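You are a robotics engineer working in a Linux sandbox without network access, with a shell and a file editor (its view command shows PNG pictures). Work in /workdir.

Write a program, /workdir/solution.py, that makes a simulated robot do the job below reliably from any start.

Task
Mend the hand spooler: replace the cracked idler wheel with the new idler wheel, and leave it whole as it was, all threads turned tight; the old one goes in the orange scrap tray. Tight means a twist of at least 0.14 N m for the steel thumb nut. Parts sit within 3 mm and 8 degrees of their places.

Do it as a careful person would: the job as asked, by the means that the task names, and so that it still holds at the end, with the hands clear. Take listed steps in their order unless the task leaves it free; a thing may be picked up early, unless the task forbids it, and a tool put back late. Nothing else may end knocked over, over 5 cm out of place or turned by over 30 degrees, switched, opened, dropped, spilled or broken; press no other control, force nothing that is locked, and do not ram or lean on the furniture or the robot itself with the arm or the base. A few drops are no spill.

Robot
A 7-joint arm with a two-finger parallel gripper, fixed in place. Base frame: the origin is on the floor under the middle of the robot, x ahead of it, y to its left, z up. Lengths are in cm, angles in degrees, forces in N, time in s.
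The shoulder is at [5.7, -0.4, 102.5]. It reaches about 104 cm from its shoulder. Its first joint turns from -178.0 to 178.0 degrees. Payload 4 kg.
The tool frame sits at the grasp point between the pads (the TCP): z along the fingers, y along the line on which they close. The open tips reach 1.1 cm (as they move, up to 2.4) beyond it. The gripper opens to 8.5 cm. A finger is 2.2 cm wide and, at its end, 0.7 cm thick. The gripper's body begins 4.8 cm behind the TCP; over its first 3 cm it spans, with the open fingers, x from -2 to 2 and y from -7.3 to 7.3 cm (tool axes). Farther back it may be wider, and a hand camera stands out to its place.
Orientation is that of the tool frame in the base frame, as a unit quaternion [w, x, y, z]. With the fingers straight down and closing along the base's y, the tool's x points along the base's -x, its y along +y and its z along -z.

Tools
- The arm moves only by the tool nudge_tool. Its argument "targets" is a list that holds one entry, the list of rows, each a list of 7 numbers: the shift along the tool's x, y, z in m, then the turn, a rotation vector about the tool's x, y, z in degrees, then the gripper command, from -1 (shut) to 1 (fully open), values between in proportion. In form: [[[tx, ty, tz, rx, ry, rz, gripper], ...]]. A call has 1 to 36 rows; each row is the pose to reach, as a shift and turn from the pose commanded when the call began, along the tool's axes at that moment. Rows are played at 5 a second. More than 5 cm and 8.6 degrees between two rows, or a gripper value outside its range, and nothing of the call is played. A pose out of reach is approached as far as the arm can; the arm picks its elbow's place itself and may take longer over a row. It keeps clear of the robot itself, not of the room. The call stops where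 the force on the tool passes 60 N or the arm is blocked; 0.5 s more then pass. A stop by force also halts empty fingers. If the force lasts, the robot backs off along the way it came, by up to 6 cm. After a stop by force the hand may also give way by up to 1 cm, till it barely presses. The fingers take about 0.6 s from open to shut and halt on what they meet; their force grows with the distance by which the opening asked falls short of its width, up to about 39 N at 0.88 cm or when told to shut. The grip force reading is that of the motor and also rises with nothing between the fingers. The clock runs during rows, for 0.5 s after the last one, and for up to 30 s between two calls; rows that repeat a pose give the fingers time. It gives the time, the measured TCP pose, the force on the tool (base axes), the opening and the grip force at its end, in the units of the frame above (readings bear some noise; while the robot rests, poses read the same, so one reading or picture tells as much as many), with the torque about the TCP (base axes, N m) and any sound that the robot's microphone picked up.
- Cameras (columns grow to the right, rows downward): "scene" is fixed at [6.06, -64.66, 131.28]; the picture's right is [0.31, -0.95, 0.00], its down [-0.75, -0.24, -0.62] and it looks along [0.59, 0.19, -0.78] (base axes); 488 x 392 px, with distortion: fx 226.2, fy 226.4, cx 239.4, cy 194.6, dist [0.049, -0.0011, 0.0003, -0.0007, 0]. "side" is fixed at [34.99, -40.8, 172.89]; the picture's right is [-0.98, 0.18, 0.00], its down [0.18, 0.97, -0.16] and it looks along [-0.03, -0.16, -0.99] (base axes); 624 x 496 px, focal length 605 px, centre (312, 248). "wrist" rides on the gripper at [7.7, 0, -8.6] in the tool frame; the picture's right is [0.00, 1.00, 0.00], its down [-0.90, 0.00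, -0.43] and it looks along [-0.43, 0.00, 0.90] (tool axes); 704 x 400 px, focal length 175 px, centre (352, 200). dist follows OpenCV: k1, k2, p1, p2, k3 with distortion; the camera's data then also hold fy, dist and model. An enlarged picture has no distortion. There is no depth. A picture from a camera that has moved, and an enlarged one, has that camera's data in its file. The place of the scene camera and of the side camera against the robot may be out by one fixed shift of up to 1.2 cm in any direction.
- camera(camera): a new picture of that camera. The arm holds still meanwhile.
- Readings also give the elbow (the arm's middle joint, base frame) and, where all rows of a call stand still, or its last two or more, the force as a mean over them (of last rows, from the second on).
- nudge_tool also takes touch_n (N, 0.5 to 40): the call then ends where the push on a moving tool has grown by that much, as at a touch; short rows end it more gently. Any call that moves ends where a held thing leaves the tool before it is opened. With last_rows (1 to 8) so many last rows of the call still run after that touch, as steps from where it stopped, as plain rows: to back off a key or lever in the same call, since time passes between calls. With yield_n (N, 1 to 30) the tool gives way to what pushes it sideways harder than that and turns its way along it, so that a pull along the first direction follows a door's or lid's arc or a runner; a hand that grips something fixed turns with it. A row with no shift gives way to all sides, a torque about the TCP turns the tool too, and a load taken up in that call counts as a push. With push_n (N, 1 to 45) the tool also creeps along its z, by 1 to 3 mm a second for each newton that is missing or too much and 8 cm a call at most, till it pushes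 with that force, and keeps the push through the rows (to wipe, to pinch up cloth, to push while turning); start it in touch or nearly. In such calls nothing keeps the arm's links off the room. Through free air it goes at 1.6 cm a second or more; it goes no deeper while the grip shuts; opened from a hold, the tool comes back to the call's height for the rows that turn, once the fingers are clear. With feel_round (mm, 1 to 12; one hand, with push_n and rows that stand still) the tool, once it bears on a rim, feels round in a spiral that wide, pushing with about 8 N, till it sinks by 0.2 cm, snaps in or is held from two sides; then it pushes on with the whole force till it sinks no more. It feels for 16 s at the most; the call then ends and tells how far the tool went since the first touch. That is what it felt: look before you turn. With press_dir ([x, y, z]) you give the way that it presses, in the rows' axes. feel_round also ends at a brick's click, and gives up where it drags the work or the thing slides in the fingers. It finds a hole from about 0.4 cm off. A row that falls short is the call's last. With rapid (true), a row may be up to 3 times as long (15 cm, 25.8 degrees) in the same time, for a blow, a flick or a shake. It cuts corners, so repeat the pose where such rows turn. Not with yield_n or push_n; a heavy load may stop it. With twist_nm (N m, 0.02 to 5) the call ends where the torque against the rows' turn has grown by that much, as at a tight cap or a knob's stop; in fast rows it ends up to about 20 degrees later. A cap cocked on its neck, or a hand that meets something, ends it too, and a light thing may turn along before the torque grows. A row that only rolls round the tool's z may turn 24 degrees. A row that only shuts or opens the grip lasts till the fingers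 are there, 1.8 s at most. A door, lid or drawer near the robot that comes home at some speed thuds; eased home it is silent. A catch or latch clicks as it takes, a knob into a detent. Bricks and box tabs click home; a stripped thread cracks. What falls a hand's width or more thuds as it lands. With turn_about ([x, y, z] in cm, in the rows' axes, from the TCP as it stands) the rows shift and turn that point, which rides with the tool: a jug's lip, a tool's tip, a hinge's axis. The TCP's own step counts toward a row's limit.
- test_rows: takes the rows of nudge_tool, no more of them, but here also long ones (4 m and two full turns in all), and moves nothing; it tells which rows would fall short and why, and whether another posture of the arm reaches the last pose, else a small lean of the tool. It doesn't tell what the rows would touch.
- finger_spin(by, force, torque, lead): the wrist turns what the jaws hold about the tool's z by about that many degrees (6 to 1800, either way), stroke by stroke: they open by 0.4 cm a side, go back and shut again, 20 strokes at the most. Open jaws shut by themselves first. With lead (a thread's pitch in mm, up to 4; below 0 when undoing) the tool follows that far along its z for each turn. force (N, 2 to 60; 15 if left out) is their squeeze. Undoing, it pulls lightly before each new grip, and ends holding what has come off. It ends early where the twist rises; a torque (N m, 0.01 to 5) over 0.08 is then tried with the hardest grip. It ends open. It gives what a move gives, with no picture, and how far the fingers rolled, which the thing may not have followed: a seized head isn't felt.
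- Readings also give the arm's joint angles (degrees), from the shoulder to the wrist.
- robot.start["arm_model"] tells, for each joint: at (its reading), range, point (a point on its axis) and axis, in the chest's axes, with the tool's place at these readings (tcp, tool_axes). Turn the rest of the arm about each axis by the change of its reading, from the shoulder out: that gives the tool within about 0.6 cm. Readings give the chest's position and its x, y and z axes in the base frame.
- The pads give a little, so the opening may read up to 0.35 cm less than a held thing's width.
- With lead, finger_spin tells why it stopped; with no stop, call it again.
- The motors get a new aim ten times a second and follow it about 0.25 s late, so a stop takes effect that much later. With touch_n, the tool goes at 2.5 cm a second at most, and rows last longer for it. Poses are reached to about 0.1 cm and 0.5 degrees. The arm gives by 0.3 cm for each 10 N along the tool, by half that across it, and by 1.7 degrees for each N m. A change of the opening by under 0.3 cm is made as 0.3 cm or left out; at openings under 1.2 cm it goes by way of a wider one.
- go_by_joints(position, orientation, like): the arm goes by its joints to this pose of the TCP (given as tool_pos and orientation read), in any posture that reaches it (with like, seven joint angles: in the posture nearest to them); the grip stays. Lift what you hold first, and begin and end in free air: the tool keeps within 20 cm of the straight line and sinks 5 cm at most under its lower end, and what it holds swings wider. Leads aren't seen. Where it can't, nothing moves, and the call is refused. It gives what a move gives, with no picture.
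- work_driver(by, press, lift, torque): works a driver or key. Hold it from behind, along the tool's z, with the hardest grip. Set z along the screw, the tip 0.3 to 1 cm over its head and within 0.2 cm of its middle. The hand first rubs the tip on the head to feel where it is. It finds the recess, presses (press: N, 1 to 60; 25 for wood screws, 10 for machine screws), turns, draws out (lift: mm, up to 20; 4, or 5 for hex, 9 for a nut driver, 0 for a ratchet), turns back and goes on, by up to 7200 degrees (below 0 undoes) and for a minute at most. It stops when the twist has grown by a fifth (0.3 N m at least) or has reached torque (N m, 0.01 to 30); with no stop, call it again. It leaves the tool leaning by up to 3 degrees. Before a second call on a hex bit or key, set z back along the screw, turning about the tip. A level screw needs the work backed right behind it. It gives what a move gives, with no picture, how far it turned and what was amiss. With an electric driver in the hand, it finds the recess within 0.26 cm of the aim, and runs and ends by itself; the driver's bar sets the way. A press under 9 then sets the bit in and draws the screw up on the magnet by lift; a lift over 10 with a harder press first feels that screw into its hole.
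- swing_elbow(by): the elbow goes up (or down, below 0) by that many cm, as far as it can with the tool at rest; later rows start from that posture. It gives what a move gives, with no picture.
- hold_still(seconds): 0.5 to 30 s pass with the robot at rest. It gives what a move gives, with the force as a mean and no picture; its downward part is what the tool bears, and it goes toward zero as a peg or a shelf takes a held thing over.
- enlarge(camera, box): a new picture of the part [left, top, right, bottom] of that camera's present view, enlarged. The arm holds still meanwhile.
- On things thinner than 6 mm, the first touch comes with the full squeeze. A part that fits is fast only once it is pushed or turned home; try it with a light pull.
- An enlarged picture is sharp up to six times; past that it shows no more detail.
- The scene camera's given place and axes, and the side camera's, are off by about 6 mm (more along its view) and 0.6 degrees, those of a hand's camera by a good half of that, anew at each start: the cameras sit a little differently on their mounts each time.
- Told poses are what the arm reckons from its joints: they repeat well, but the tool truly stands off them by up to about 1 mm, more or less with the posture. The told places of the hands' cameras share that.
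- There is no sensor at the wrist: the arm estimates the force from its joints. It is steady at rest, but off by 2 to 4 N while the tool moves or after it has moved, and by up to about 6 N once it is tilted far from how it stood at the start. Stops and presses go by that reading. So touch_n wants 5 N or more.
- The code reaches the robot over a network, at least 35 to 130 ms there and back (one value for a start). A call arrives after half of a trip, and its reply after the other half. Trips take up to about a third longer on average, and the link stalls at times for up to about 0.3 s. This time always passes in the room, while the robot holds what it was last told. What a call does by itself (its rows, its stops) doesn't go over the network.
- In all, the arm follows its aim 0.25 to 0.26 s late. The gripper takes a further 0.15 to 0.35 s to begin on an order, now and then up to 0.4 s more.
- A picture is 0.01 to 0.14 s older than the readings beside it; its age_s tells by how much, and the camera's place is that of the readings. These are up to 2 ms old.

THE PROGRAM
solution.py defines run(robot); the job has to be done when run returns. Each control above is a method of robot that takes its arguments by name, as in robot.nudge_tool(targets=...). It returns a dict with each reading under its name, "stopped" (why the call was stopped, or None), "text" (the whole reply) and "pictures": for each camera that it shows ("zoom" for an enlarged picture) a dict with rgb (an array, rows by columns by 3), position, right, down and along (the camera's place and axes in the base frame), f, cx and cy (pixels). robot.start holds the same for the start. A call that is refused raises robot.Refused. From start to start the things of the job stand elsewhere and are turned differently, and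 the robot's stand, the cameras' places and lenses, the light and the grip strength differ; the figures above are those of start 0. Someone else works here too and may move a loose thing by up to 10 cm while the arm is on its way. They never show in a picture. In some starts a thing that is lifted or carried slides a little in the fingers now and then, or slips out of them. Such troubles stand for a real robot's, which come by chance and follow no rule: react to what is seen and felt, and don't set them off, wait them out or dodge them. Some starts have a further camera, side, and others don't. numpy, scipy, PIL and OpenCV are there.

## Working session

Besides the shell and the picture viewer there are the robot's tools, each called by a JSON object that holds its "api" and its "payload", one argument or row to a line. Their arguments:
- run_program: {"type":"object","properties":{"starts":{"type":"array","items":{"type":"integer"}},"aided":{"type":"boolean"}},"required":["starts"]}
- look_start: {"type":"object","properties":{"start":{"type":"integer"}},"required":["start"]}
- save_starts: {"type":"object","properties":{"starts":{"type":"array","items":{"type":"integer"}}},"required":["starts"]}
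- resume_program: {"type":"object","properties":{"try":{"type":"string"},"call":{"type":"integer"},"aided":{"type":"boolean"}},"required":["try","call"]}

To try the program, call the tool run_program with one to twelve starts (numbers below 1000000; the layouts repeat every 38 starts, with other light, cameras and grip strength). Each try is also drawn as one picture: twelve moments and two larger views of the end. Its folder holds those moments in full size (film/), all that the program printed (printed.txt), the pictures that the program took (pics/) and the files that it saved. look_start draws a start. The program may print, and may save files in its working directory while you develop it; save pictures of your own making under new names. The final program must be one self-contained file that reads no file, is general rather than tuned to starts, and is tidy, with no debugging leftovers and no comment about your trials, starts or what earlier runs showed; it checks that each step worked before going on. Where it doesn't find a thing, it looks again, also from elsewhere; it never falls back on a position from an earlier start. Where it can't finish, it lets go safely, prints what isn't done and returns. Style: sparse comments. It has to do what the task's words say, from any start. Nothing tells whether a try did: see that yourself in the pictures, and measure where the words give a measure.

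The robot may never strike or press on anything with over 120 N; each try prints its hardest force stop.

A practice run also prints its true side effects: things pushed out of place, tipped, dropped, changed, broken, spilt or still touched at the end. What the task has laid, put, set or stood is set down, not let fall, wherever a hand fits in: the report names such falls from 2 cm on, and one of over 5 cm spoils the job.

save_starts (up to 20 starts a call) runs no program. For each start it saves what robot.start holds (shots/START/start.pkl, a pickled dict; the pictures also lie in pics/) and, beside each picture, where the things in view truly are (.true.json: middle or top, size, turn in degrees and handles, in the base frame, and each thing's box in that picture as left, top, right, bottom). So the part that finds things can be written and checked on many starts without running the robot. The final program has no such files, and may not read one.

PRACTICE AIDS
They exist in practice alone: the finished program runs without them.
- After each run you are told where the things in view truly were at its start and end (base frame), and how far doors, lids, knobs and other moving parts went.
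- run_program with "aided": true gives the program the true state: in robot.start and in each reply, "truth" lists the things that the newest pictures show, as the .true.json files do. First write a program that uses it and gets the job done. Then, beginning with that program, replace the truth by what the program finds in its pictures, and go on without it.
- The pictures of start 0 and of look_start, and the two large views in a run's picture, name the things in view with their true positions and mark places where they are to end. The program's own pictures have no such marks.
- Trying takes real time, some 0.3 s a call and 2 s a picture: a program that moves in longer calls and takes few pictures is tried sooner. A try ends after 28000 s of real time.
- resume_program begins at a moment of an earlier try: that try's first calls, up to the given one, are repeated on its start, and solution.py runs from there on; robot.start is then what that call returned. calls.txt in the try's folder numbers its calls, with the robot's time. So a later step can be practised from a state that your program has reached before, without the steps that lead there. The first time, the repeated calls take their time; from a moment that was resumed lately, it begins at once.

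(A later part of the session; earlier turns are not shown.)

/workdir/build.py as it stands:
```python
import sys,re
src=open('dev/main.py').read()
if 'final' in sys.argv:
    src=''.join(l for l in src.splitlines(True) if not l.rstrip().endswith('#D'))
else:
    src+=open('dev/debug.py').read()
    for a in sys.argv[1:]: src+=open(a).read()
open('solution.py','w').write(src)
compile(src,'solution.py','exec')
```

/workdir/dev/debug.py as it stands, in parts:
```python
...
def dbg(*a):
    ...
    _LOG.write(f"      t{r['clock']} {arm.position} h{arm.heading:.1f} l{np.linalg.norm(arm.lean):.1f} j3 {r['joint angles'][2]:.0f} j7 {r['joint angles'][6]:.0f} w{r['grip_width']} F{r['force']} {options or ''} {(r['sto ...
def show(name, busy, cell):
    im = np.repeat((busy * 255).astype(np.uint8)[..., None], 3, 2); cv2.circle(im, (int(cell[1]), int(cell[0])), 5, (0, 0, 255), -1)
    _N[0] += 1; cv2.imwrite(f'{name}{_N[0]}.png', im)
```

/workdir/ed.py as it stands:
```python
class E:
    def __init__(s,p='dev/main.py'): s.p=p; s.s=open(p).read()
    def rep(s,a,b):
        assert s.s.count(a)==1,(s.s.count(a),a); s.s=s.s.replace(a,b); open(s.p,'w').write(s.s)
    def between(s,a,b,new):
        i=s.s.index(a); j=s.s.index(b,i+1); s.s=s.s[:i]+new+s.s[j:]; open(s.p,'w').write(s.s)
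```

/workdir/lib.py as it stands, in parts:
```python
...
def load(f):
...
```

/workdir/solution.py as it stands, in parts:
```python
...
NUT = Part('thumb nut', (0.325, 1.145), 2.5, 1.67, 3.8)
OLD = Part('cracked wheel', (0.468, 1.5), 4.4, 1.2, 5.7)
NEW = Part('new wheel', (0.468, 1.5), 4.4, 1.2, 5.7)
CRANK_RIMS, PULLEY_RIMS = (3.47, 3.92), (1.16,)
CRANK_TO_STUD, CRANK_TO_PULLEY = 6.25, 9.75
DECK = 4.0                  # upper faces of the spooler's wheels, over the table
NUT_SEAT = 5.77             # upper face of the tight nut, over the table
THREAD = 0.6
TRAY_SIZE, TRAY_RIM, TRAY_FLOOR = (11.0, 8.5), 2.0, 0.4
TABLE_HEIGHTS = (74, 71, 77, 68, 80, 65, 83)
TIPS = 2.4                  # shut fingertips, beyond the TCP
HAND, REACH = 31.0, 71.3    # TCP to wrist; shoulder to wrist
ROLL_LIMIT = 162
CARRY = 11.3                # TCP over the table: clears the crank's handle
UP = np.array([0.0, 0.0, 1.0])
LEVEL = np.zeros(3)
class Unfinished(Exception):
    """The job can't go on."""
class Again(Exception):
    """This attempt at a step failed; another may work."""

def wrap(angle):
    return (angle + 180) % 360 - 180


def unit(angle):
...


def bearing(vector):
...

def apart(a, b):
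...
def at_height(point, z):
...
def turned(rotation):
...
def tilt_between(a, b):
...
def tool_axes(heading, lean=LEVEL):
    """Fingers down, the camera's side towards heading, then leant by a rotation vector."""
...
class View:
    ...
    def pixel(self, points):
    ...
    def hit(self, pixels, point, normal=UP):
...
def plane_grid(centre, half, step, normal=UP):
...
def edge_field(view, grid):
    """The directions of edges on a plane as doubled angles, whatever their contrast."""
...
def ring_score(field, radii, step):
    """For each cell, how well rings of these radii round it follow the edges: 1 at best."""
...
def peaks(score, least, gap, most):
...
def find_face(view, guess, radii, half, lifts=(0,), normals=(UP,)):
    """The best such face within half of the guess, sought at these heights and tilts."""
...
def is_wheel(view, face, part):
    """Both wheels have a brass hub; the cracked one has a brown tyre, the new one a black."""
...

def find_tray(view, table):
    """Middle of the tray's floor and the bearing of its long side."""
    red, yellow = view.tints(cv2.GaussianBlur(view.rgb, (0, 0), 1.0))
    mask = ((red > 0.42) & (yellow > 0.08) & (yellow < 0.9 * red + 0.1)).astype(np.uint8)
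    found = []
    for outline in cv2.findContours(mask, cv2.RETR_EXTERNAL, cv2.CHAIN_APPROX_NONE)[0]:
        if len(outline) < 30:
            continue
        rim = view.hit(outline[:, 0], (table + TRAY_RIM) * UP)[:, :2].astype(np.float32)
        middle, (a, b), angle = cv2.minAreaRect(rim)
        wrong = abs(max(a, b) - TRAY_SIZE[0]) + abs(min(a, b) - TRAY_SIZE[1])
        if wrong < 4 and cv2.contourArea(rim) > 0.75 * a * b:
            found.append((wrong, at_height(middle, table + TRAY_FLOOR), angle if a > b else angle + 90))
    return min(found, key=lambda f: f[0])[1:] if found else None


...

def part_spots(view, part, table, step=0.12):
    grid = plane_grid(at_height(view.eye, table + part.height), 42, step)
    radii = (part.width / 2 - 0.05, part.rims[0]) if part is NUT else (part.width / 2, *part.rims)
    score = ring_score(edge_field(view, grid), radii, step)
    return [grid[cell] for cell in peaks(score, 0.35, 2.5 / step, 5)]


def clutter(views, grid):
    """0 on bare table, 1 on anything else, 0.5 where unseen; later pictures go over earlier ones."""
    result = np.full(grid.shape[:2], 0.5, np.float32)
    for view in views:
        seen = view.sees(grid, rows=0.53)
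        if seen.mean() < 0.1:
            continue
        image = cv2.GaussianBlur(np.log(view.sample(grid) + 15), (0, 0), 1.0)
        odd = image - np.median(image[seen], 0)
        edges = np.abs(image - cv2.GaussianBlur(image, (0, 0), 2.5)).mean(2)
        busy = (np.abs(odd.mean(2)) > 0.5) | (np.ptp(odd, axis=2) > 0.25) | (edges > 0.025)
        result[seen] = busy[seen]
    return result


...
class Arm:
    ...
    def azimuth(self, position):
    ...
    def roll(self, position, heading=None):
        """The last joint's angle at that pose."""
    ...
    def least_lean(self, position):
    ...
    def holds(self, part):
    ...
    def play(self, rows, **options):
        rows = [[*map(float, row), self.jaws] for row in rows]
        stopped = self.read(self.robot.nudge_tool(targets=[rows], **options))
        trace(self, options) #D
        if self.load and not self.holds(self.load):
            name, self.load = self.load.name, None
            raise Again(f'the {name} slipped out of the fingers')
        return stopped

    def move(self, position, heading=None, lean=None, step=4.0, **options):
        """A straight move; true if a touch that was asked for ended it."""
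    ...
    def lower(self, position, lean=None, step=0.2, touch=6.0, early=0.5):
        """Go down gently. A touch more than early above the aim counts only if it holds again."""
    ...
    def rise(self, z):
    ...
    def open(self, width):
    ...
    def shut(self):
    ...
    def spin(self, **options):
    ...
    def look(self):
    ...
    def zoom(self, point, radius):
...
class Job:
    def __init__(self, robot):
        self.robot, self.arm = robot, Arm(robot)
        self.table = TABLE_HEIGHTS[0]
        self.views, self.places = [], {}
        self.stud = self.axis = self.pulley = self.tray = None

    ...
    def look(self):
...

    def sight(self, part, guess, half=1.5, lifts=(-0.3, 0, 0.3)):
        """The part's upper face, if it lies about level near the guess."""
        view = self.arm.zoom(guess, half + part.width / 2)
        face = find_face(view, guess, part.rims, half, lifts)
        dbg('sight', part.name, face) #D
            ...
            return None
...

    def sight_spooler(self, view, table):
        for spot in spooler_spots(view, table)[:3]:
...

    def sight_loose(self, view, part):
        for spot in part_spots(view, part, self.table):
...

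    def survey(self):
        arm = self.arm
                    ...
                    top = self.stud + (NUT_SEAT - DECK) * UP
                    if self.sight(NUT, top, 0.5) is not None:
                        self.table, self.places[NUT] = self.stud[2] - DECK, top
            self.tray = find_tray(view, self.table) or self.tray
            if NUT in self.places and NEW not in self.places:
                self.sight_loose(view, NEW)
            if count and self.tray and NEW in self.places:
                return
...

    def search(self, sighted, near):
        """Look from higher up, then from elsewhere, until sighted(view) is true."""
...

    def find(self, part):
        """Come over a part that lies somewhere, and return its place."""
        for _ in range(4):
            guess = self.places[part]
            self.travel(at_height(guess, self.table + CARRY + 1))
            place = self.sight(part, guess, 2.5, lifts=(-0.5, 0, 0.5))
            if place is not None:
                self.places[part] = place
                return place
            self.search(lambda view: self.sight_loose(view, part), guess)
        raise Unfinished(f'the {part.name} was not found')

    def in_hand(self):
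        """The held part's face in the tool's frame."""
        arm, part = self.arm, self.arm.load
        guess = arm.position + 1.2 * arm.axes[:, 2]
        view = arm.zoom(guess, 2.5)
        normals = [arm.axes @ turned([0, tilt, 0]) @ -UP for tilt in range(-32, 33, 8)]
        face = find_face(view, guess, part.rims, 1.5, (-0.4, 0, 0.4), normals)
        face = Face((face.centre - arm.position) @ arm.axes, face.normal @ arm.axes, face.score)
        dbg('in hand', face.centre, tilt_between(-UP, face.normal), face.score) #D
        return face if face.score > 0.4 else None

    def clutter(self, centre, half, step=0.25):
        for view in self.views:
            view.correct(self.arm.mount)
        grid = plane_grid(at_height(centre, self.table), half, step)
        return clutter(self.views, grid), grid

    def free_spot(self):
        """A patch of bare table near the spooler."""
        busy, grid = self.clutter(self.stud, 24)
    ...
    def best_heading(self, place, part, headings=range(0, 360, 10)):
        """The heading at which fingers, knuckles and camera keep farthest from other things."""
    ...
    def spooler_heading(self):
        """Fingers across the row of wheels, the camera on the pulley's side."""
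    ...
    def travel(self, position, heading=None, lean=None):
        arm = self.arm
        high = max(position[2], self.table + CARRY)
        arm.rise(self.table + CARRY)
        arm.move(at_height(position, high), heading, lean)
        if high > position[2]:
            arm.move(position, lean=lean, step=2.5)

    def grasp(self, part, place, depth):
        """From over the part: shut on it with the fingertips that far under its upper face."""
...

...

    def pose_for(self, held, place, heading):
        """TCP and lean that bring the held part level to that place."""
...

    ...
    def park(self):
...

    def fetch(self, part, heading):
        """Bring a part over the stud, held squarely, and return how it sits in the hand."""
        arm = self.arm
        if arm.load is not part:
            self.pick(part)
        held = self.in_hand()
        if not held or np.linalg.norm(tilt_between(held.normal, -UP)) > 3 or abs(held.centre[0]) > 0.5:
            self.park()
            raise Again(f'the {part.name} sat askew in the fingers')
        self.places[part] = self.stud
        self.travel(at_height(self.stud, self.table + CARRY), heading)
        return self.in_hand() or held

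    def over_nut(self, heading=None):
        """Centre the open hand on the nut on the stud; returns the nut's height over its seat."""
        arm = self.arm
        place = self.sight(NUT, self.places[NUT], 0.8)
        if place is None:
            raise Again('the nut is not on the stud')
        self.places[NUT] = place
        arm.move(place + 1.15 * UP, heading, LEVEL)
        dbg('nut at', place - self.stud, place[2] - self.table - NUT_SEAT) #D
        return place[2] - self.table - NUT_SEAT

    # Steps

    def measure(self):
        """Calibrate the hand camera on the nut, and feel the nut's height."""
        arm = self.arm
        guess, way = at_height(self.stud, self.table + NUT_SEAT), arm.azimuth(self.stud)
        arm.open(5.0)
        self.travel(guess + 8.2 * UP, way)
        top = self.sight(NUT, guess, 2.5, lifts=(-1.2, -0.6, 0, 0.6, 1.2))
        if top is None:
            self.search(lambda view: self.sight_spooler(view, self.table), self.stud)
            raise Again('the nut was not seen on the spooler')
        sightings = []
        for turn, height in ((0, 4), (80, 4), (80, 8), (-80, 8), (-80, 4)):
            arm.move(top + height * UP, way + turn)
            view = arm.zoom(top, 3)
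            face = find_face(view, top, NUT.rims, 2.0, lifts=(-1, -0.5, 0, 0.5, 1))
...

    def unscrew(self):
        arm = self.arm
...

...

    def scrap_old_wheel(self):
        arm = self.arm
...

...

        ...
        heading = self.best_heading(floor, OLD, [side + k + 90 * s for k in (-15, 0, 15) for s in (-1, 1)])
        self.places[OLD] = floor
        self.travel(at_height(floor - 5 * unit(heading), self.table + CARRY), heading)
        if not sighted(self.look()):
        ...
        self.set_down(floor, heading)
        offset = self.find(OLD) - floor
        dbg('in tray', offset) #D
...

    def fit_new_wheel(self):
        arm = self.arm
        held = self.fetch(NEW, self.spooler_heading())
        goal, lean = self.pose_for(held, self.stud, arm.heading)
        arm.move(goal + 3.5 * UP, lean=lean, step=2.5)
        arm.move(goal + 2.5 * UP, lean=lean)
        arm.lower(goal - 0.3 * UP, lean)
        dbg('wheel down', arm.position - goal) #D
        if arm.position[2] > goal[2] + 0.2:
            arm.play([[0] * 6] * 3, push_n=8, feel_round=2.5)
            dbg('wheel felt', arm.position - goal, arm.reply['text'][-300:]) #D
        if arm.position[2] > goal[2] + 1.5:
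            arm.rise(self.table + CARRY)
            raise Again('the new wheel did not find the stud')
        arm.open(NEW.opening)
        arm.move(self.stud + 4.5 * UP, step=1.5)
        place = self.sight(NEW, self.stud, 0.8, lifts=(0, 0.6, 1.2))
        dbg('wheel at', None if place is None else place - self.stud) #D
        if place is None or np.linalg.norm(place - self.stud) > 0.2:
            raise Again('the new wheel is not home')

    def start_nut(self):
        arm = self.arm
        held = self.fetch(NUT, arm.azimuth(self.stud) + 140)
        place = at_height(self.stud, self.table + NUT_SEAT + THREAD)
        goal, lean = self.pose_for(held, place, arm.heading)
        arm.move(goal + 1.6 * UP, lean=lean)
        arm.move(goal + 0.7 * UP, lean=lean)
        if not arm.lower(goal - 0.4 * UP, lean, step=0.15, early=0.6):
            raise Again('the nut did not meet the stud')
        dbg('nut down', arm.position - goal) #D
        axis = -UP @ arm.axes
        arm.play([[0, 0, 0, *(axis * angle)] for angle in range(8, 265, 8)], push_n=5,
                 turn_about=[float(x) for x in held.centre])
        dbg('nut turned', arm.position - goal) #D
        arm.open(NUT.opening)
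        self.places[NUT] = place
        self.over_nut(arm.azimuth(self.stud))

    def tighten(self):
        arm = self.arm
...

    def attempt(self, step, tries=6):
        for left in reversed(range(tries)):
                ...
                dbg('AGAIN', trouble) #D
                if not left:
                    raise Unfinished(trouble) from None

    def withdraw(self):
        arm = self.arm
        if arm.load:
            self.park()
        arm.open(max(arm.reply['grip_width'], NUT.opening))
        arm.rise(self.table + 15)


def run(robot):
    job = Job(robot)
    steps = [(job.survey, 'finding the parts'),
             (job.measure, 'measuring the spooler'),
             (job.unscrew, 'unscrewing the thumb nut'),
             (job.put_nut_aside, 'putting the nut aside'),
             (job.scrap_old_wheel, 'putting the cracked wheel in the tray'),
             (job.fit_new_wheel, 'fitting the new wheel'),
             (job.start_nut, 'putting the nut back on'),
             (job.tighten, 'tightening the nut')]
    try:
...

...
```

```bash
cd /workdir && python3 - <<'EOF'
from ed import E
e=E()
e.s=e.s.replace('4.4, 1.2, 5.7)','4.4, 1.13, 5.7)')
e.rep("DECK = 4.0                  # upper faces of the spooler's wheels, over the table","DECK = 3.95                 # upper faces of the spooler's wheels, over the table")
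e.rep("THREAD = 0.6\n","THREAD = 0.6                # length of thread that the nut runs down\nTIGHT = 0.14                # N m\n")
e.rep("ROLL_LIMIT = 162\n","ROLL_LIMIT = 162\nWIND_UP = 1.7               # degrees that the arm gives for each N m\n")
e.rep('''def wrap(angle):''','''class Slipped(Again):
    def __init__(self, part):
        super().__init__(f'the {part.name} slipped out of the fingers')
        self.part = part


def wrap(angle):''')
e.rep('''            name, self.load = self.load.name, None
            raise Again(f'the {name} slipped out of the fingers')
''','''            part, self.load = self.load, None
            raise Slipped(part)
''')
e.rep("def find_tray(view, table):","def find_tray(view, table, slack=4.0):")
e.rep("if wrong < 4 and","if wrong < slack and")
e.between("def part_spots(","def clutter(",'''def part_spots(view, part, centre, half):
    step = 0.07 if part is NUT else 0.12
    grid = plane_grid(centre, half, step)
    radii = (part.rims[0], part.width / 2 - 0.05) if part is NUT else (*part.rims, part.width / 2)
    score = ring_score(edge_field(view, grid), radii, step)
    return [grid[cell] for cell in peaks(score, 0.3, 2.5 / step, 5)]


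''')
e.between("    def sight(self","    def sight_spooler",'''    def sight(self, part, guess, half=1.5, lifts=(-0.3, 0, 0.3), normals=(UP,)):
        """The part's upper face, if it is near the guess."""
        view = self.arm.zoom(guess, half + part.width / 2)
        face = find_face(view, guess, part.rims, half, lifts, normals)
        dbg('sight', part.name, face) #D
        if face.score < 0.5 or not (part is NUT or is_wheel(view, face, part)):
            return None
        return face

    def sight_rims(self, guess, radii):
        """Middle of the crank or the pulley, on the plane of the deck."""
        view = self.arm.zoom(guess, radii[-1] + 1.2)
        face = find_face(view, guess, radii, 1.2, (-0.15, 0.15))
        dbg('rims', radii, face) #D
        return view.hit(view.pixel(face.centre), guess) if face.score > 0.5 else None

''')
e.between("    def sight_loose(","    def survey(",'''    def sight_loose(self, view, part, near, half):
        """Look at the likeliest spots in the view for the part lying level, then for it lying aslant."""
        spots = part_spots(view, part, at_height(near, self.table + part.height), half)
        slants = [turned(tilt * unit(way)) @ UP for tilt in (12, 26) for way in range(0, 360, 45)]
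        for normals, lifts in (([UP], (-1.5, 0, 1.5, 3, 4.5)), (slants, (0.3, 2, 4.5))):
            for spot in spots:
                face = self.sight(part, spot, 1.2, lifts, normals)
                if face and 0 < face.centre[2] - self.table + 1 < 9 and apart(face.centre, self.pulley) > 1:
                    self.places[part], self.normals[part] = face.centre, face.normal
                    return True
        return False

''')
e.rep("self.views, self.places = [], {}","self.views, self.places, self.normals = [], {}, {}")
e.rep("if self.sight(NUT, top, 0.5) is not None:","if self.sight(NUT, top, 0.5):")
e.rep("self.sight_loose(view, NEW)\n","self.sight_loose(view, NEW, self.stud, 45)\n")
e.between("    def find(self","    def in_hand",'''    def find(self, part):
        """Come over a part that lies somewhere, and return its upper face."""
        for _ in range(4):
            guess, normal = self.places[part], self.normals.pop(part, UP)
            self.travel(at_height(guess, max(self.table + CARRY + 1, guess[2] + 8)))
            face = self.sight(part, guess, 2.5, (-0.5, 0, 0.5), (normal, UP))
            if face and apart(face.centre, self.pulley) > 1:
                self.places[part] = face.centre
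                return face
            self.search(lambda view: (self.sight_loose(self.arm.zoom(guess, 12), part, guess, 15)
                                      or self.sight_loose(view, part, guess, 35)), guess)
        raise Unfinished(f'the {part.name} was not found')

    def locate_stud(self):
        """The stud's place from the crank and the pulley, seen from the side of their row."""
        for _ in range(4):
            heading = min((self.axis + 90, self.axis - 90), key=lambda h: abs(self.arm.roll(self.stud, h)))
            self.travel(at_height(self.stud - 3 * unit(heading), self.table + CARRY), heading)
            stud = at_height(self.stud, self.table + DECK)
            crank = self.sight_rims(stud - CRANK_TO_STUD * unit(self.axis), CRANK_RIMS)
            pulley = self.sight_rims(at_height(self.pulley, stud[2]), PULLEY_RIMS)
            if crank is not None and pulley is not None and abs(apart(crank, pulley) - CRANK_TO_PULLEY) < 0.15:
                seen = crank + (pulley - crank) * CRANK_TO_STUD / CRANK_TO_PULLEY
                dbg('stud', ((seen - stud) * 10) @ np.array([unit(self.axis), unit(self.axis + 90), unit(heading)]).T, apart(crank, pulley), wrap(bearing(pulley - crank) - self.axis)) #D
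                self.stud = (seen + stud) / 2 if apart(seen, stud) < 0.07 else seen
                self.axis, self.pulley = bearing(pulley - crank), pulley
                return
            self.search(lambda view: self.sight_spooler(view, self.table), self.stud)
        raise Unfinished('the spooler was not found again')

''')
e.rep('''        high = max(position[2], self.table + CARRY)
        arm.rise(self.table + CARRY)
        arm.move(at_height(position, high), heading, lean)
''','''        high = max(position[2], self.table + CARRY)
        arm.rise(self.table + CARRY)
        arm.move(at_height(position, high), heading, lean, step=2.0 if arm.load else 4.0)
''')
e.between("    def grasp(","    def pose_for",'''    def grasp(self, part, face, depth):
        """From over the part: shut on it with the fingertips that far under its upper face."""
        arm = self.arm
        arm.open(part.opening)
        arm.move(face.centre + (TIPS + 1.3) * UP, step=2.5)
        seen = self.sight(part, face.centre, normals=(face.normal, UP))
        if not seen or apart(seen.centre, face.centre) > 0.6:
            raise Again(f'the {part.name} is no longer where it was')
        lean = arm.least_lean(seen.centre + TIPS * UP)
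        axes = tool_axes(arm.heading, lean)
        reach = TIPS if part is NUT else TIPS - 0.2
        depth -= np.abs(axes[2, :2]) @ [1.1, part.width / 2 + 0.7]
        goal = seen.centre - (reach - depth) * axes[:, 2]
        arm.move(goal - 1.6 * axes[:, 2], lean=lean)
        if arm.lower(goal, lean, step=0.4, touch=8.0, early=0.15) and arm.position[2] > goal[2] + 0.4:
            raise Again(f'the fingers met something at the {part.name}')
        arm.shut()
        if not arm.holds(part):
            arm.open(part.opening)
            raise Again(f'the fingers missed the {part.name}')
        arm.load = part

    def pick(self, part):
        arm = self.arm
        face = self.find(part)
        self.look()
        if face.centre[2] > self.table + 3:
            self.locate_stud()
        slant = tilt_between(UP, face.normal)
        on_stud = apart(face.centre, self.stud) < 1
        if on_stud:
            heading = self.spooler_heading()
        elif np.linalg.norm(slant) > 6:
            heading = self.best_heading(face.centre, part, [bearing(slant) + 90, bearing(slant) - 90])
        else:
            heading = self.best_heading(face.centre, part)
        self.travel(at_height(face.centre, max(self.table + CARRY, face.centre[2] + 5)), heading)
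        self.grasp(part, face, 1.3 if on_stud or part is NUT else part.height - 0.1)
        if on_stud:
            self.draw_off(2.6)
        arm.rise(self.table + CARRY)

    def draw_off(self, by):
        """Lift the held part off the stud, unless it brings the spooler with it."""
        arm, part = self.arm, self.arm.load
        top = arm.position + by * UP
        for _ in range(4):
            before = arm.position[2]
            if not arm.move(top, lean=arm.lean, step=0.3, touch_n=7):
                return
            if arm.position[2] - before < 0.1:
                break
        arm.open(part.opening)
        raise Again(f'the {part.name} sticks on the stud')

''')
e.between("    def fetch(","    # Steps",'''    def fetch(self, part, heading):
        """Bring a part over the stud, held squarely, and return how it sits in the hand."""
        def squarely_held():
            held = self.in_hand()
            if not held or np.linalg.norm(tilt_between(held.normal, -UP)) > 3 or abs(held.centre[0]) > 0.5:
                self.park()
                raise Again(f'the {part.name} sat askew in the fingers')
            return held

        if self.arm.load is not part:
            self.pick(part)
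        squarely_held()
        self.locate_stud()
        self.travel(at_height(self.stud, self.table + CARRY), heading())
        self.arm.move(at_height(self.stud, self.table + 8.8), step=2.0)
        return squarely_held()

    def over_nut(self, heading=None):
        """Centre the open hand on the nut on the stud; returns the nut's height over its seat."""
        face = self.sight(NUT, self.places[NUT], 0.8)
        if not face:
            raise Again('the nut is not on the stud')
        self.places[NUT] = face.centre
        self.arm.move(face.centre + 1.15 * UP, heading, LEVEL)
        dbg('nut at', face.centre - self.stud, face.centre[2] - self.table - NUT_SEAT) #D
        return face.centre[2] - self.table - NUT_SEAT

    def reach_nut(self):
        """Bring the open hand round the nut; false if the nut is not on the stud."""
        arm = self.arm
        face = self.find(NUT)
        if abs(face.centre[2] - self.table - NUT_SEAT - THREAD / 2) > 0.6:
            return False
        self.locate_stud()
        if apart(face.centre, self.stud) > 0.3 or np.linalg.norm(tilt_between(face.normal, UP)) > 6:
            return False
        arm.open(NUT.opening)
        self.travel(face.centre + 3.7 * UP, arm.azimuth(self.stud))
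        self.over_nut()
        return True

    def spin_off(self):
        arm = self.arm
        for _ in range(14):
            if 'come off' in arm.spin(by=-360, force=30, torque=0.6, lead=-1):
                arm.load = NUT
                return self.draw_off(1.2)
            self.over_nut()
        raise Unfinished('the nut does not come off')

    def start_thread(self):
        arm = self.arm
        held = self.fetch(NUT, lambda: arm.azimuth(self.stud) + 140)
        place = self.places[NUT] = at_height(self.stud, self.table + NUT_SEAT + THREAD)
        goal, lean = self.pose_for(held, place, arm.heading)
        arm.move(goal + 0.6 * UP, lean=lean)
        if not arm.lower(goal - 0.5 * UP, lean, step=0.15, early=0.7):
            raise Again('the nut did not meet the stud')
        dbg('nut down', arm.position - goal) #D
        axis = -UP @ arm.axes
        arm.play([[0, 0, 0, *(axis * angle)] for angle in range(8, 265, 8)], push_n=5,
                 turn_about=[float(x) for x in held.centre])
        dbg('nut turned', arm.position - goal) #D
        arm.open(NUT.opening)

    def spin_home(self):
        arm = self.arm
        gap, stalls = self.over_nut(arm.azimuth(self.stud)), 0
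        for _ in range(8):
            stopped = arm.spin(by=720, force=20, torque=0.2, lead=1)
            before, gap = gap, self.over_nut()
            stalls = stalls + 1 if before - gap < 0.05 else 0
            if gap < 0.08 and (stalls or 'twist' in stopped):
                return
            if stalls == 2:
                break
        self.spin_off()
        raise Again('the nut does not run down its thread')

    def wring(self):
        """A short turn with the hardest grip; the twist shows in how the arm springs on when it lets go."""
        arm = self.arm
        self.over_nut(self.spooler_heading() + 8)
        arm.shut()
        arm.play([[0, 0, 0, 0, 0, min(angle, 16)] for angle in range(2, 24, 2)])
        wound = arm.heading
        m = arm.reply['moment'][2], arm.reply['finger_force'] #D
        arm.open(NUT.opening)
        dbg('twist', wrap(wound - arm.heading) / WIND_UP, m[0] - arm.reply['moment'][2], m[1], yaws(arm)) #D
        return wrap(wound - arm.heading) / WIND_UP

''')
e.rep('''        top = self.sight(NUT, guess, 2.5, lifts=(-1.2, -0.6, 0, 0.6, 1.2))
        if top is None:
''','''        face = self.sight(NUT, guess, 2.5, lifts=(-1.2, -0.6, 0, 0.6, 1.2))
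        if not face:
''')
e.rep("        sightings = []\n","        top, sightings = face.centre, []\n")
e.between("    def unscrew(","    def scrap_old_wheel",'''    def take_nut_off(self):
        if self.arm.load is not NUT and self.reach_nut():
            self.spin_off()
        while self.arm.load is NUT or apart(self.find(NUT).centre, self.stud) < 7:
            if self.arm.load is not NUT:
                self.pick(NUT)
            self.park()

''')
e.rep("tray = find_tray(view, self.table)\n            self.tray = tray","tray = find_tray(view, self.table, 1.8)\n            self.tray = tray")
e.rep("        self.places[OLD] = floor\n","")
e.rep("offset = self.find(OLD) - floor","offset = self.find(OLD).centre - floor")
e.between("    def fit_new_wheel(","    def attempt(",'''    def fit_new_wheel(self):
        arm = self.arm
        held = self.fetch(NEW, self.spooler_heading)
        goal, lean = self.pose_for(held, self.stud, arm.heading)
        arm.move(goal + 2.5 * UP, lean=lean)
        arm.lower(goal - 0.3 * UP, lean)
        dbg('wheel down', arm.position - goal) #D
        for width in (1.2, 3):
            if arm.position[2] > goal[2] + 0.2:
                arm.play([[0] * 6] * 3, push_n=8, feel_round=width)
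                dbg('wheel felt', width, arm.position - goal) #D
        if arm.position[2] > goal[2] + 1.4:
            raise Again('the new wheel did not find the stud')
        arm.open(NEW.opening)
        self.places[NEW] = self.stud
        arm.move(self.stud + 4.5 * UP, step=1.5)
        face = self.sight(NEW, self.stud, 0.8, lifts=(0, 0.6, 1.2))
        dbg('wheel at', face and face.centre - self.stud) #D
        if not face or face.centre[2] > self.stud[2] + 0.15:
            raise Again('the new wheel is not home')

    def put_nut_on(self):
        if self.arm.load is NUT or apart(self.places[NUT], self.stud) > 3 or not self.reach_nut():
            self.start_thread()
        self.spin_home()

    def tighten(self):
        if not self.reach_nut():
            raise Unfinished('the nut is not on the stud')
        proofs = 0
        for _ in range(20):
            proofs += self.wring() > TIGHT + 0.03
            pulley = self.sight_rims(self.pulley, PULLEY_RIMS)
            dragged = pulley is not None and apart(pulley, self.pulley) > 0.3
            if proofs == 3 or (proofs and dragged):
                return
            if dragged:
                break
        raise Unfinished('the twist on the nut was not felt')

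''')
e.rep('''                if not left:
''','''                if isinstance(trouble, Slipped):
                    self.places[trouble.part] = at_height(self.arm.position, self.table + trouble.part.height)
                if not left:
''')
e.rep("def attempt(self, step, tries=6):","def attempt(self, step, tries=9):")
e.between("    def withdraw(","def run(",'''    def withdraw(self):
        """Put down what is still held, and leave the hand open over the bench."""
        arm = self.arm
        if arm.load:
            try:
                self.park()
            except (Again, Unfinished):
                arm.lower(at_height(arm.position, self.table + TIPS), step=0.4)
        arm.open(min(arm.reply['grip_width'] + 1.2, 8.5))
        arm.rise(self.table + 15)


''')
e.between("             (job.unscrew,","             (job.scrap_old","             (job.take_nut_off, 'taking the thumb nut off'),\n")
e.rep("job.start_nut,","job.put_nut_on,")
d=E('dev/debug.py')
d.rep("def show(","""def yaws(arm):
    return [x.get('yaw') for x in arm.reply.get('truth') or [] if x['name'] in ('steel thumb nut', 'hand spooler')]
def show(""")
EOF
python3 build.py; python3 -m pyflakes solution.py 2>/dev/null
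```

```text
(no output)
```

{"api": "run_program", "payload": {
  "starts": [14,15,16,17,18,19,20,21],
  "aided": true
}}

```text
start 14: the program ran to its end; ended at 664 s after 201 calls; force stops 0; side effects: none; picture: runs/017_start14/film.png
truly, at the start (base frame, cm): hand spooler middle [43.6, -46.3, 76.4], turned -129.0 degrees; new idler wheel middle [24.4, -47.5, 74.6], turned -57.0 degrees; steel thumb nut middle [42.4, -47.7, 78.9], turned -129.0 degrees; cracked idler wheel middle [42.4, -47.7, 77.4], turned -129.0 degrees; tray top [57.3, -32.3, 74.4], turned 63.0 degrees; crank wheel middle [46.5, -42.7, 77.4], turned to 0.0 degrees (shut 0.0, open 360.0); bobbin pulley middle [40.2, -50.4, 77.5], turned to 0.0 degrees (shut 0.0, open 360.0); lace spire middle [18.2, -59.2, 78.9], turned -135.0 degrees; orange scrap tray middle [57.3, -32.3, 75.0], turned 63.0 degrees; hand spooler leaflet middle [60.5, -59.2, 87.3], turned -130.0 degrees; lace roof middle [28.4, -68.7, 77.3], turned -45.0 degrees
truly, at the end (base frame, cm): hand spooler middle [43.6, -46.3, 76.4], turned -129.0 degrees; new idler wheel middle [42.4, -47.7, 77.4], turned -136.0 degrees; steel thumb nut middle [42.5, -47.7, 78.9], turned -87.0 degrees; cracked idler wheel middle [57.3, -32.4, 75.0], turned 153.0 degrees; tray top [57.4, -32.3, 74.4], turned 63.0 degrees; bobbin pulley middle [40.3, -50.4, 77.5], turned to -0.0 degrees (shut 0.0, open 360.0); crank wheel middle [46.5, -42.7, 77.4], turned to -0.0 degrees (shut 0.0, open 360.0); hand spooler leaflet middle [60.5, -59.2, 87.3], turned -130.0 degrees; orange scrap tray middle [57.4, -32.3, 75.0], turned 63.0 degrees; lace roof middle [28.4, -68.7, 77.3], turned -45.0 degrees; lace spire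 middle [18.2, -59.2, 78.9], turned -135.0 degrees; narrow panel holder middle [17.1, -75.1, 74.9], turned -135.0 degrees; lace fence middle [10.4, -68.4, 76.8], turned -135.0 degrees; lace fence middle [7.7, -65.7, 76.8], turned -135.0 degrees
truly, parts that move: crank wheel turns from 0 (shut) to 360 (open) degrees: 0 at the start, 0 to 0 on the way, -0 at the end; bobbin pulley turns from 0 (shut) to 360 (open) degrees: 0 at the start, 0 to 0 on the way, -0 at the end
The spooler is mended.

start 15: the program ran to its end; ended at 671 s after 192 calls; force stops 0; side effects: none; picture: runs/017_start15/film.png
truly, at the start (base frame, cm): hand spooler middle [9.2, -53.0, 76.4], turned 179.0 degrees; new idler wheel middle [0.1, -67.7, 74.6], turned 179.0 degrees; steel thumb nut middle [7.4, -52.9, 78.9], turned 179.0 degrees; cracked idler wheel middle [7.4, -52.9, 77.4], turned 179.0 degrees; tray top [24.2, -64.9, 74.4], turned -92.0 degrees; lace spire middle [-14.0, -54.7, 78.9], turned -180.0 degrees; bobbin pulley middle [3.9, -52.9, 77.5], turned to 0.0 degrees (shut 0.0, open 360.0); lace fence middle [-26.0, -51.9, 76.8], turned -180.0 degrees; lace fence middle [-26.0, -55.7, 76.8], turned -180.0 degrees; lace fence middle [-26.0, -59.5, 76.8], turned -180.0 degrees; crank wheel middle [13.8, -53.1, 77.4], turned to 0.0 degrees (shut 0.0, open 360.0); tall lace wall middle [-26.0, -67.2, 81.1], turned -180.0 degrees; lace fence middle [-26.0, -63.3, 76.8], turned -180.0 degrees; lace roof middle [-13.5, -68.7, 77.3], turned -90.0 degrees; tall lace wall middle [-26.0, -71.0, 81.1], turned -180.0 degrees; narrow panel holder middle [-26.0, -65.2, 74.9], turned 180.0 degrees
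truly, at the end (base frame, cm): hand spooler middle [9.2, -53.0, 76.4], turned 179.0 degrees; new idler wheel middle [7.4, -53.0, 77.4], turned -132.0 degrees; steel thumb nut middle [7.4, -53.0, 78.9], turned 88.0 degrees; cracked idler wheel middle [24.1, -64.9, 75.0], turned 163.0 degrees; tray top [24.2, -64.9, 74.4], turned -92.0 degrees; bobbin pulley middle [3.9, -52.9, 77.5], turned to 0.0 degrees (shut 0.0, open 360.0); crank wheel middle [13.8, -53.1, 77.4], turned to -0.0 degrees (shut 0.0, open 360.0); lace spire middle [-14.0, -54.7, 78.9], turned -180.0 degrees; orange scrap tray middle [24.2, -64.9, 75.0], turned -92.0 degrees; lace roof middle [-13.5, -68.7, 77.3], turned -90.0 degrees; lace fence middle [-26.0, -51.9, 76.8], turned -180.0 degrees; lace fence middle [-26.0, -55.7, 76.8], turned -180.0 degrees; lace fence middle [-26.0, -59.5, 76.8], turned -180.0 degrees; lace fence middle [-26.0, -63.3, 76.8], turned -180.0 degrees; tall lace wall middle [-26.0, -67.2, 81.1], turned -180.0 degrees; narrow panel holder middle [-26.0, -65.2, 74.9], turned 180.0 degrees
truly, parts that move: bobbin pulley turns from 0 (shut) to 360 (open) degrees: 0 at the start, 0 to 0 on the way, 0 at the end; crank wheel turns from 0 (shut) to 360 (open) degrees: 0 at the start, 0 to 0 on the way, -0 at the end
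The spooler is mended.

start 16: the program ran to its end; ended at 699 s after 197 calls; force stops 0; side effects: none; picture: runs/017_start16/film.png
truly, at the start (base frame, cm): hand spooler middle [19.9, -46.0, 76.4], turned 135.0 degrees; new idler wheel middle [4.1, -61.2, 74.6], turned 75.0 degrees; steel thumb nut middle [18.7, -44.7, 78.9], turned 135.0 degrees; cracked idler wheel middle [18.7, -44.7, 77.4], turned 135.0 degrees; tray top [45.0, -48.7, 74.4], turned 180.0 degrees; lace spire middle [-14.0, -39.7, 78.9], turned 180.0 degrees; lace roof middle [-13.5, -53.7, 77.3], turned -90.0 degrees; tall lace wall middle [-26.0, -52.2, 81.1], turned -180.0 degrees; tall lace wall middle [-26.0, -56.0, 81.1], turned -180.0 degrees; lace fence middle [-26.0, -44.5, 76.8], turned -180.0 degrees; lace fence middle [-26.0, -48.3, 76.8], turned -180.0 degrees; tall lace wall middle [-26.0, -59.8, 81.1], turned -180.0 degrees; lace fence middle [-26.0, -40.7, 76.8], turned -180.0 degrees; lace fence middle [-26.0, -36.9, 76.8], turned -180.0 degrees; bobbin pulley middle [16.2, -42.3, 77.5], turned to 0.0 degrees (shut 0.0, open 360.0); narrow panel holder middle [-26.0, -50.2, 74.9], turned 180.0 degrees
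truly, at the end (base frame, cm): hand spooler middle [19.9, -45.9, 76.4], turned 135.0 degrees; new idler wheel middle [18.7, -44.6, 77.4], turned 159.0 degrees; steel thumb nut middle [18.7, -44.6, 78.9], turned -129.0 degrees; cracked idler wheel middle [44.8, -48.5, 75.0], turned 90.0 degrees; tray top [45.1, -48.6, 74.4], turned -180.0 degrees; bobbin pulley middle [16.2, -42.2, 77.5], turned to -0.0 degrees (shut 0.0, open 360.0); crank wheel middle [23.2, -49.2, 77.4], turned to -0.0 degrees (shut 0.0, open 360.0); orange scrap tray middle [45.1, -48.6, 75.0], turned -180.0 degrees; hand spooler leaflet middle [30.8, -76.1, 87.3], turned -171.0 degrees; lace spire middle [-14.0, -39.7, 78.9], turned 180.0 degrees; lace roof middle [-13.5, -53.7, 77.3], turned -90.0 degrees
truly, parts that move: bobbin pulley turns from 0 (shut) to 360 (open) degrees: 0 at the start, 0 to 0 on the way, -0 at the end; crank wheel turns from 0 (shut) to 360 (open) degrees: 0 at the start, 0 to 0 on the way, -0 at the end
The spooler is mended.

start 17: the program ran to its end; ended at 490 s after 218 calls; force stops 0; side effects: none; picture: runs/017_start17/film.png
truly, at the start (base frame, cm): hand spooler middle [24.1, -50.0, 76.4], turned -156.0 degrees; new idler wheel middle [29.4, -67.0, 74.6], turned -31.0 degrees; steel thumb nut middle [22.4, -50.8, 78.9], turned -156.0 degrees; cracked idler wheel middle [22.4, -50.8, 77.4], turned -156.0 degrees; tray top [45.0, -58.7, 74.4], turned 180.0 degrees
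truly, at the end (base frame, cm): hand spooler middle [24.1, -50.0, 76.4], turned -156.0 degrees; new idler wheel middle [22.4, -50.8, 77.4], turned 123.0 degrees; steel thumb nut middle [11.6, -48.1, 75.3], turned -173.0 degrees; cracked idler wheel middle [45.0, -58.8, 75.0], turned -85.0 degrees; tray top [45.0, -58.7, 74.4], turned 180.0 degrees; crank wheel middle [28.3, -48.2, 77.4], turned to 0.0 degrees (shut 0.0, open 360.0); bobbin pulley middle [19.3, -52.2, 77.5], turned to -0.0 degrees (shut 0.0, open 360.0); orange scrap tray middle [45.0, -58.7, 75.0], turned 180.0 degrees; hand spooler leaflet middle [29.9, -87.3, 87.3], turned 163.0 degrees; lace spire middle [-14.0, -49.7, 78.9], turned 180.0 degrees
truly, parts that move: crank wheel turns from 0 (shut) to 360 (open) degrees: 0 at the start, 0 to 0 on the way, 0 at the end; bobbin pulley turns from 0 (shut) to 360 (open) degrees: 0 at the start, 0 to 0 on the way, -0 at the end
AGAIN the thumb nut slipped out of the fingers
AGAIN the thumb nut is no longer where it was
AGAIN the thumb nut is no longer where it was
AGAIN the thumb nut is no longer where it was
AGAIN the thumb nut is no longer where it was
AGAIN the thumb nut is no longer where it was
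AGAIN the thumb nut is no longer where it was
AGAIN the thumb nut is no longer where it was
AGAIN the thumb nut is no longer where it was
Stopped: the thumb nut is no longer where it was. Not done: putting the nut back on, tightening the nut.

start 18: the program ran to its end; ended at 677 s after 202 calls; force stops 0; side effects: none; picture: runs/017_start18/film.png
truly, at the start (base frame, cm): hand spooler middle [27.6, -50.4, 76.4], turned 150.0 degrees; new idler wheel middle [4.1, -51.3, 74.6], turned -37.0 degrees; steel thumb nut middle [26.0, -49.5, 78.9], turned 150.0 degrees; cracked idler wheel middle [26.0, -49.5, 77.4], turned 150.0 degrees; tray top [45.0, -53.7, 74.4], turned -180.0 degrees; orange scrap tray middle [45.0, -53.7, 75.0], turned -180.0 degrees
truly, at the end (base frame, cm): hand spooler middle [27.6, -50.3, 76.4], turned 150.0 degrees; new idler wheel middle [26.0, -49.4, 77.4], turned 33.0 degrees; steel thumb nut middle [26.0, -49.4, 78.9], turned 107.0 degrees; cracked idler wheel middle [45.0, -53.8, 75.0], turned 98.0 degrees; tray top [45.0, -53.8, 74.4], turned 180.0 degrees; bobbin pulley middle [23.0, -47.7, 77.5], turned to 0.0 degrees (shut 0.0, open 360.0); crank wheel middle [31.6, -52.7, 77.4], turned to -0.0 degrees (shut 0.0, open 360.0); orange scrap tray middle [45.0, -53.8, 75.0], turned 180.0 degrees; hand spooler leaflet middle [21.0, -74.9, 87.3], turned -173.0 degrees; lace spire middle [-14.0, -44.7, 78.9], turned -180.0 degrees; lace roof middle [-13.5, -58.7, 77.3], turned -90.0 degrees
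truly, parts that move: bobbin pulley turns from 0 (shut) to 360 (open) degrees: 0 at the start, 0 to 0 on the way, 0 at the end; crank wheel turns from 0 (shut) to 360 (open) degrees: 0 at the start, 0 to 0 on the way, -0 at the end
AGAIN the thumb nut is no longer where it was
The spooler is mended.

start 19: the program ran to its end; ended at 650 s after 190 calls; force stops 0; side effects: none; picture: runs/017_start19/film.png
truly, at the start (base frame, cm): hand spooler middle [27.3, -46.9, 76.4], turned 144.0 degrees; new idler wheel middle [8.9, -58.0, 74.6], turned 173.0 degrees; steel thumb nut middle [25.8, -45.9, 78.9], turned 144.0 degrees; cracked idler wheel middle [25.8, -45.9, 77.4], turned 144.0 degrees; tray top [45.0, -53.7, 74.4], turned 180.0 degrees; crank wheel middle [31.0, -49.6, 77.4], turned to 0.0 degrees (shut 0.0, open 360.0); bobbin pulley middle [23.0, -43.8, 77.5], turned to 0.0 degrees (shut 0.0, open 360.0); orange scrap tray middle [45.0, -53.7, 75.0], turned 180.0 degrees
truly, at the end (base frame, cm): hand spooler middle [27.3, -46.9, 76.4], turned 144.0 degrees; new idler wheel middle [25.9, -45.8, 77.4], turned 7.0 degrees; steel thumb nut middle [25.9, -45.8, 78.9], turned -36.0 degrees; cracked idler wheel middle [45.1, -53.9, 75.0], turned -90.0 degrees; tray top [45.0, -53.8, 74.4], turned -180.0 degrees; bobbin pulley middle [23.1, -43.7, 77.5], turned to 0.0 degrees (shut 0.0, open 360.0); crank wheel middle [31.0, -49.6, 77.4], turned to 0.0 degrees (shut 0.0, open 360.0); orange scrap tray middle [45.0, -53.8, 75.0], turned -180.0 degrees; hand spooler leaflet middle [29.3, -85.8, 87.3], turned 159.0 degrees; lace spire middle [-14.0, -44.7, 78.9], turned 180.0 degrees; lace roof middle [-13.5, -58.7, 77.3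], turned -90.0 degrees
truly, parts that move: crank wheel turns from 0 (shut) to 360 (open) degrees: 0 at the start, 0 to 0 on the way, 0 at the end; bobbin pulley turns from 0 (shut) to 360 (open) degrees: 0 at the start, 0 to 0 on the way, 0 at the end
The spooler is mended.

start 20: the program ran to its end; ended at 655 s after 200 calls; force stops 0; side effects: none; picture: runs/017_start20/film.png
truly, at the start (base frame, cm): hand spooler middle [54.8, -39.9, 76.4], turned -122.0 degrees; new idler wheel middle [31.2, -38.7, 74.6], turned -6.0 degrees; steel thumb nut middle [53.9, -41.4, 78.9], turned -122.0 degrees; cracked idler wheel middle [53.9, -41.4, 77.4], turned -122.0 degrees; tray top [43.0, -31.3, 74.4], turned 79.0 degrees; orange scrap tray middle [43.0, -31.3, 75.0], turned 79.0 degrees; crank wheel middle [57.2, -36.0, 77.4], turned to 0.0 degrees (shut 0.0, open 360.0); bobbin pulley middle [52.1, -44.4, 77.5], turned to 0.0 degrees (shut 0.0, open 360.0)
truly, at the end (base frame, cm): hand spooler middle [54.8, -39.9, 76.4], turned -122.0 degrees; new idler wheel middle [53.8, -41.4, 77.4], turned 156.0 degrees; steel thumb nut middle [53.8, -41.4, 78.9], turned -170.0 degrees; cracked idler wheel middle [43.0, -31.3, 75.0], turned 9.0 degrees; tray top [43.0, -31.3, 74.4], turned 79.0 degrees; bobbin pulley middle [52.0, -44.4, 77.5], turned to -0.0 degrees (shut 0.0, open 360.0); crank wheel middle [57.2, -36.0, 77.4], turned to -0.0 degrees (shut 0.0, open 360.0); hand spooler leaflet middle [65.4, -55.3, 87.3], turned -137.0 degrees; orange scrap tray middle [43.0, -31.3, 75.0], turned 79.0 degrees; lace roof middle [28.4, -61.7, 77.3], turned -45.0 degrees; lace spire middle [18.2, -52.1, 78.9], turned -135.0 degrees
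truly, parts that move: crank wheel turns from 0 (shut) to 360 (open) degrees: 0 at the start, 0 to 0 on the way, -0 at the end; bobbin pulley turns from 0 (shut) to 360 (open) degrees: 0 at the start, 0 to 0 on the way, -0 at the end
The spooler is mended.

start 21: the program ran to its end; ended at 650 s after 186 calls; force stops 0; side effects: none; picture: runs/017_start21/film.png
truly, at the start (base frame, cm): hand spooler middle [43.9, -34.0, 76.4], turned -136.0 degrees; new idler wheel middle [29.4, -41.0, 74.6], turned -24.0 degrees; steel thumb nut middle [42.6, -35.2, 78.9], turned -136.0 degrees; cracked idler wheel middle [42.6, -35.2, 77.4], turned -136.0 degrees; tray top [55.6, -13.2, 74.4], turned -135.0 degrees; crank wheel middle [47.2, -30.7, 77.4], turned to 0.0 degrees (shut 0.0, open 360.0); bobbin pulley middle [40.1, -37.7, 77.5], turned to 0.0 degrees (shut 0.0, open 360.0); orange scrap tray middle [55.6, -13.2, 75.0], turned -135.0 degrees; hand spooler leaflet middle [58.4, -46.6, 87.3], turned -141.0 degrees
truly, at the end (base frame, cm): hand spooler middle [43.8, -34.0, 76.4], turned -136.0 degrees; new idler wheel middle [42.6, -35.2, 77.4], turned -119.0 degrees; steel thumb nut middle [42.6, -35.2, 78.9], turned -11.0 degrees; cracked idler wheel middle [55.8, -13.2, 75.0], turned -30.0 degrees; tray top [55.7, -13.2, 74.4], turned -135.0 degrees; bobbin pulley middle [40.1, -37.6, 77.5], turned to -0.0 degrees (shut 0.0, open 360.0); crank wheel middle [47.1, -30.7, 77.4], turned to 0.0 degrees (shut 0.0, open 360.0); hand spooler leaflet middle [58.4, -46.6, 87.3], turned -141.0 degrees; orange scrap tray middle [55.7, -13.2, 75.0], turned -135.0 degrees; lace roof middle [17.8, -58.1, 77.3], turned -45.0 degrees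; lace spire middle [7.6, -48.6, 78.9], turned -135.0 degrees
truly, parts that move: crank wheel turns from 0 (shut) to 360 (open) degrees: 0 at the start, 0 to 0 on the way, 0 at the end; bobbin pulley turns from 0 (shut) to 360 (open) degrees: 0 at the start, 0 to 0 on the way, -0 at the end
The spooler is mended.
```

```bash
cd /workdir; ls; ls runs | tail -30; wc -l dev/main.py; cat lg.sh
```

```text
build.py
cal.py
cal2.py
cal3.py
coarse.py
dev
ed.py
lg.sh
lib.py
log.txt
m.py
mont.py
mounts.pkl
pics
pr.sh
runs
shots
solution.py
start0
t1.py
t2.py
t3.py
t4.py
tab.py
tab2.py
v
zs.py
012_start3
012_start5
012_start7
012_start8
012_start9
013_start1
014_start1
014_start2
015_start1
015_start2
016_start10
016_start11
016_start12
016_start13
016_start14
016_start3
016_start4
016_start5
016_start6
016_start7
016_start8
016_start9
017_start14
017_start15
017_start16
017_start17
017_start18
017_start19
017_start20
017_start21
971 dev/main.py
# usage: lg.sh run pattern before after
grep -v "   face\|^tyre" runs/$1/log.txt | grep -m1 -B$3 -A$4 "$2" | sed -e 's/ j3 [-0-9]* j7 [-0-9]*//' -e 's/stopped in row.*as much[a-z ]*/STOP/' -e 's/  */ /g' | cut -c1-200
```

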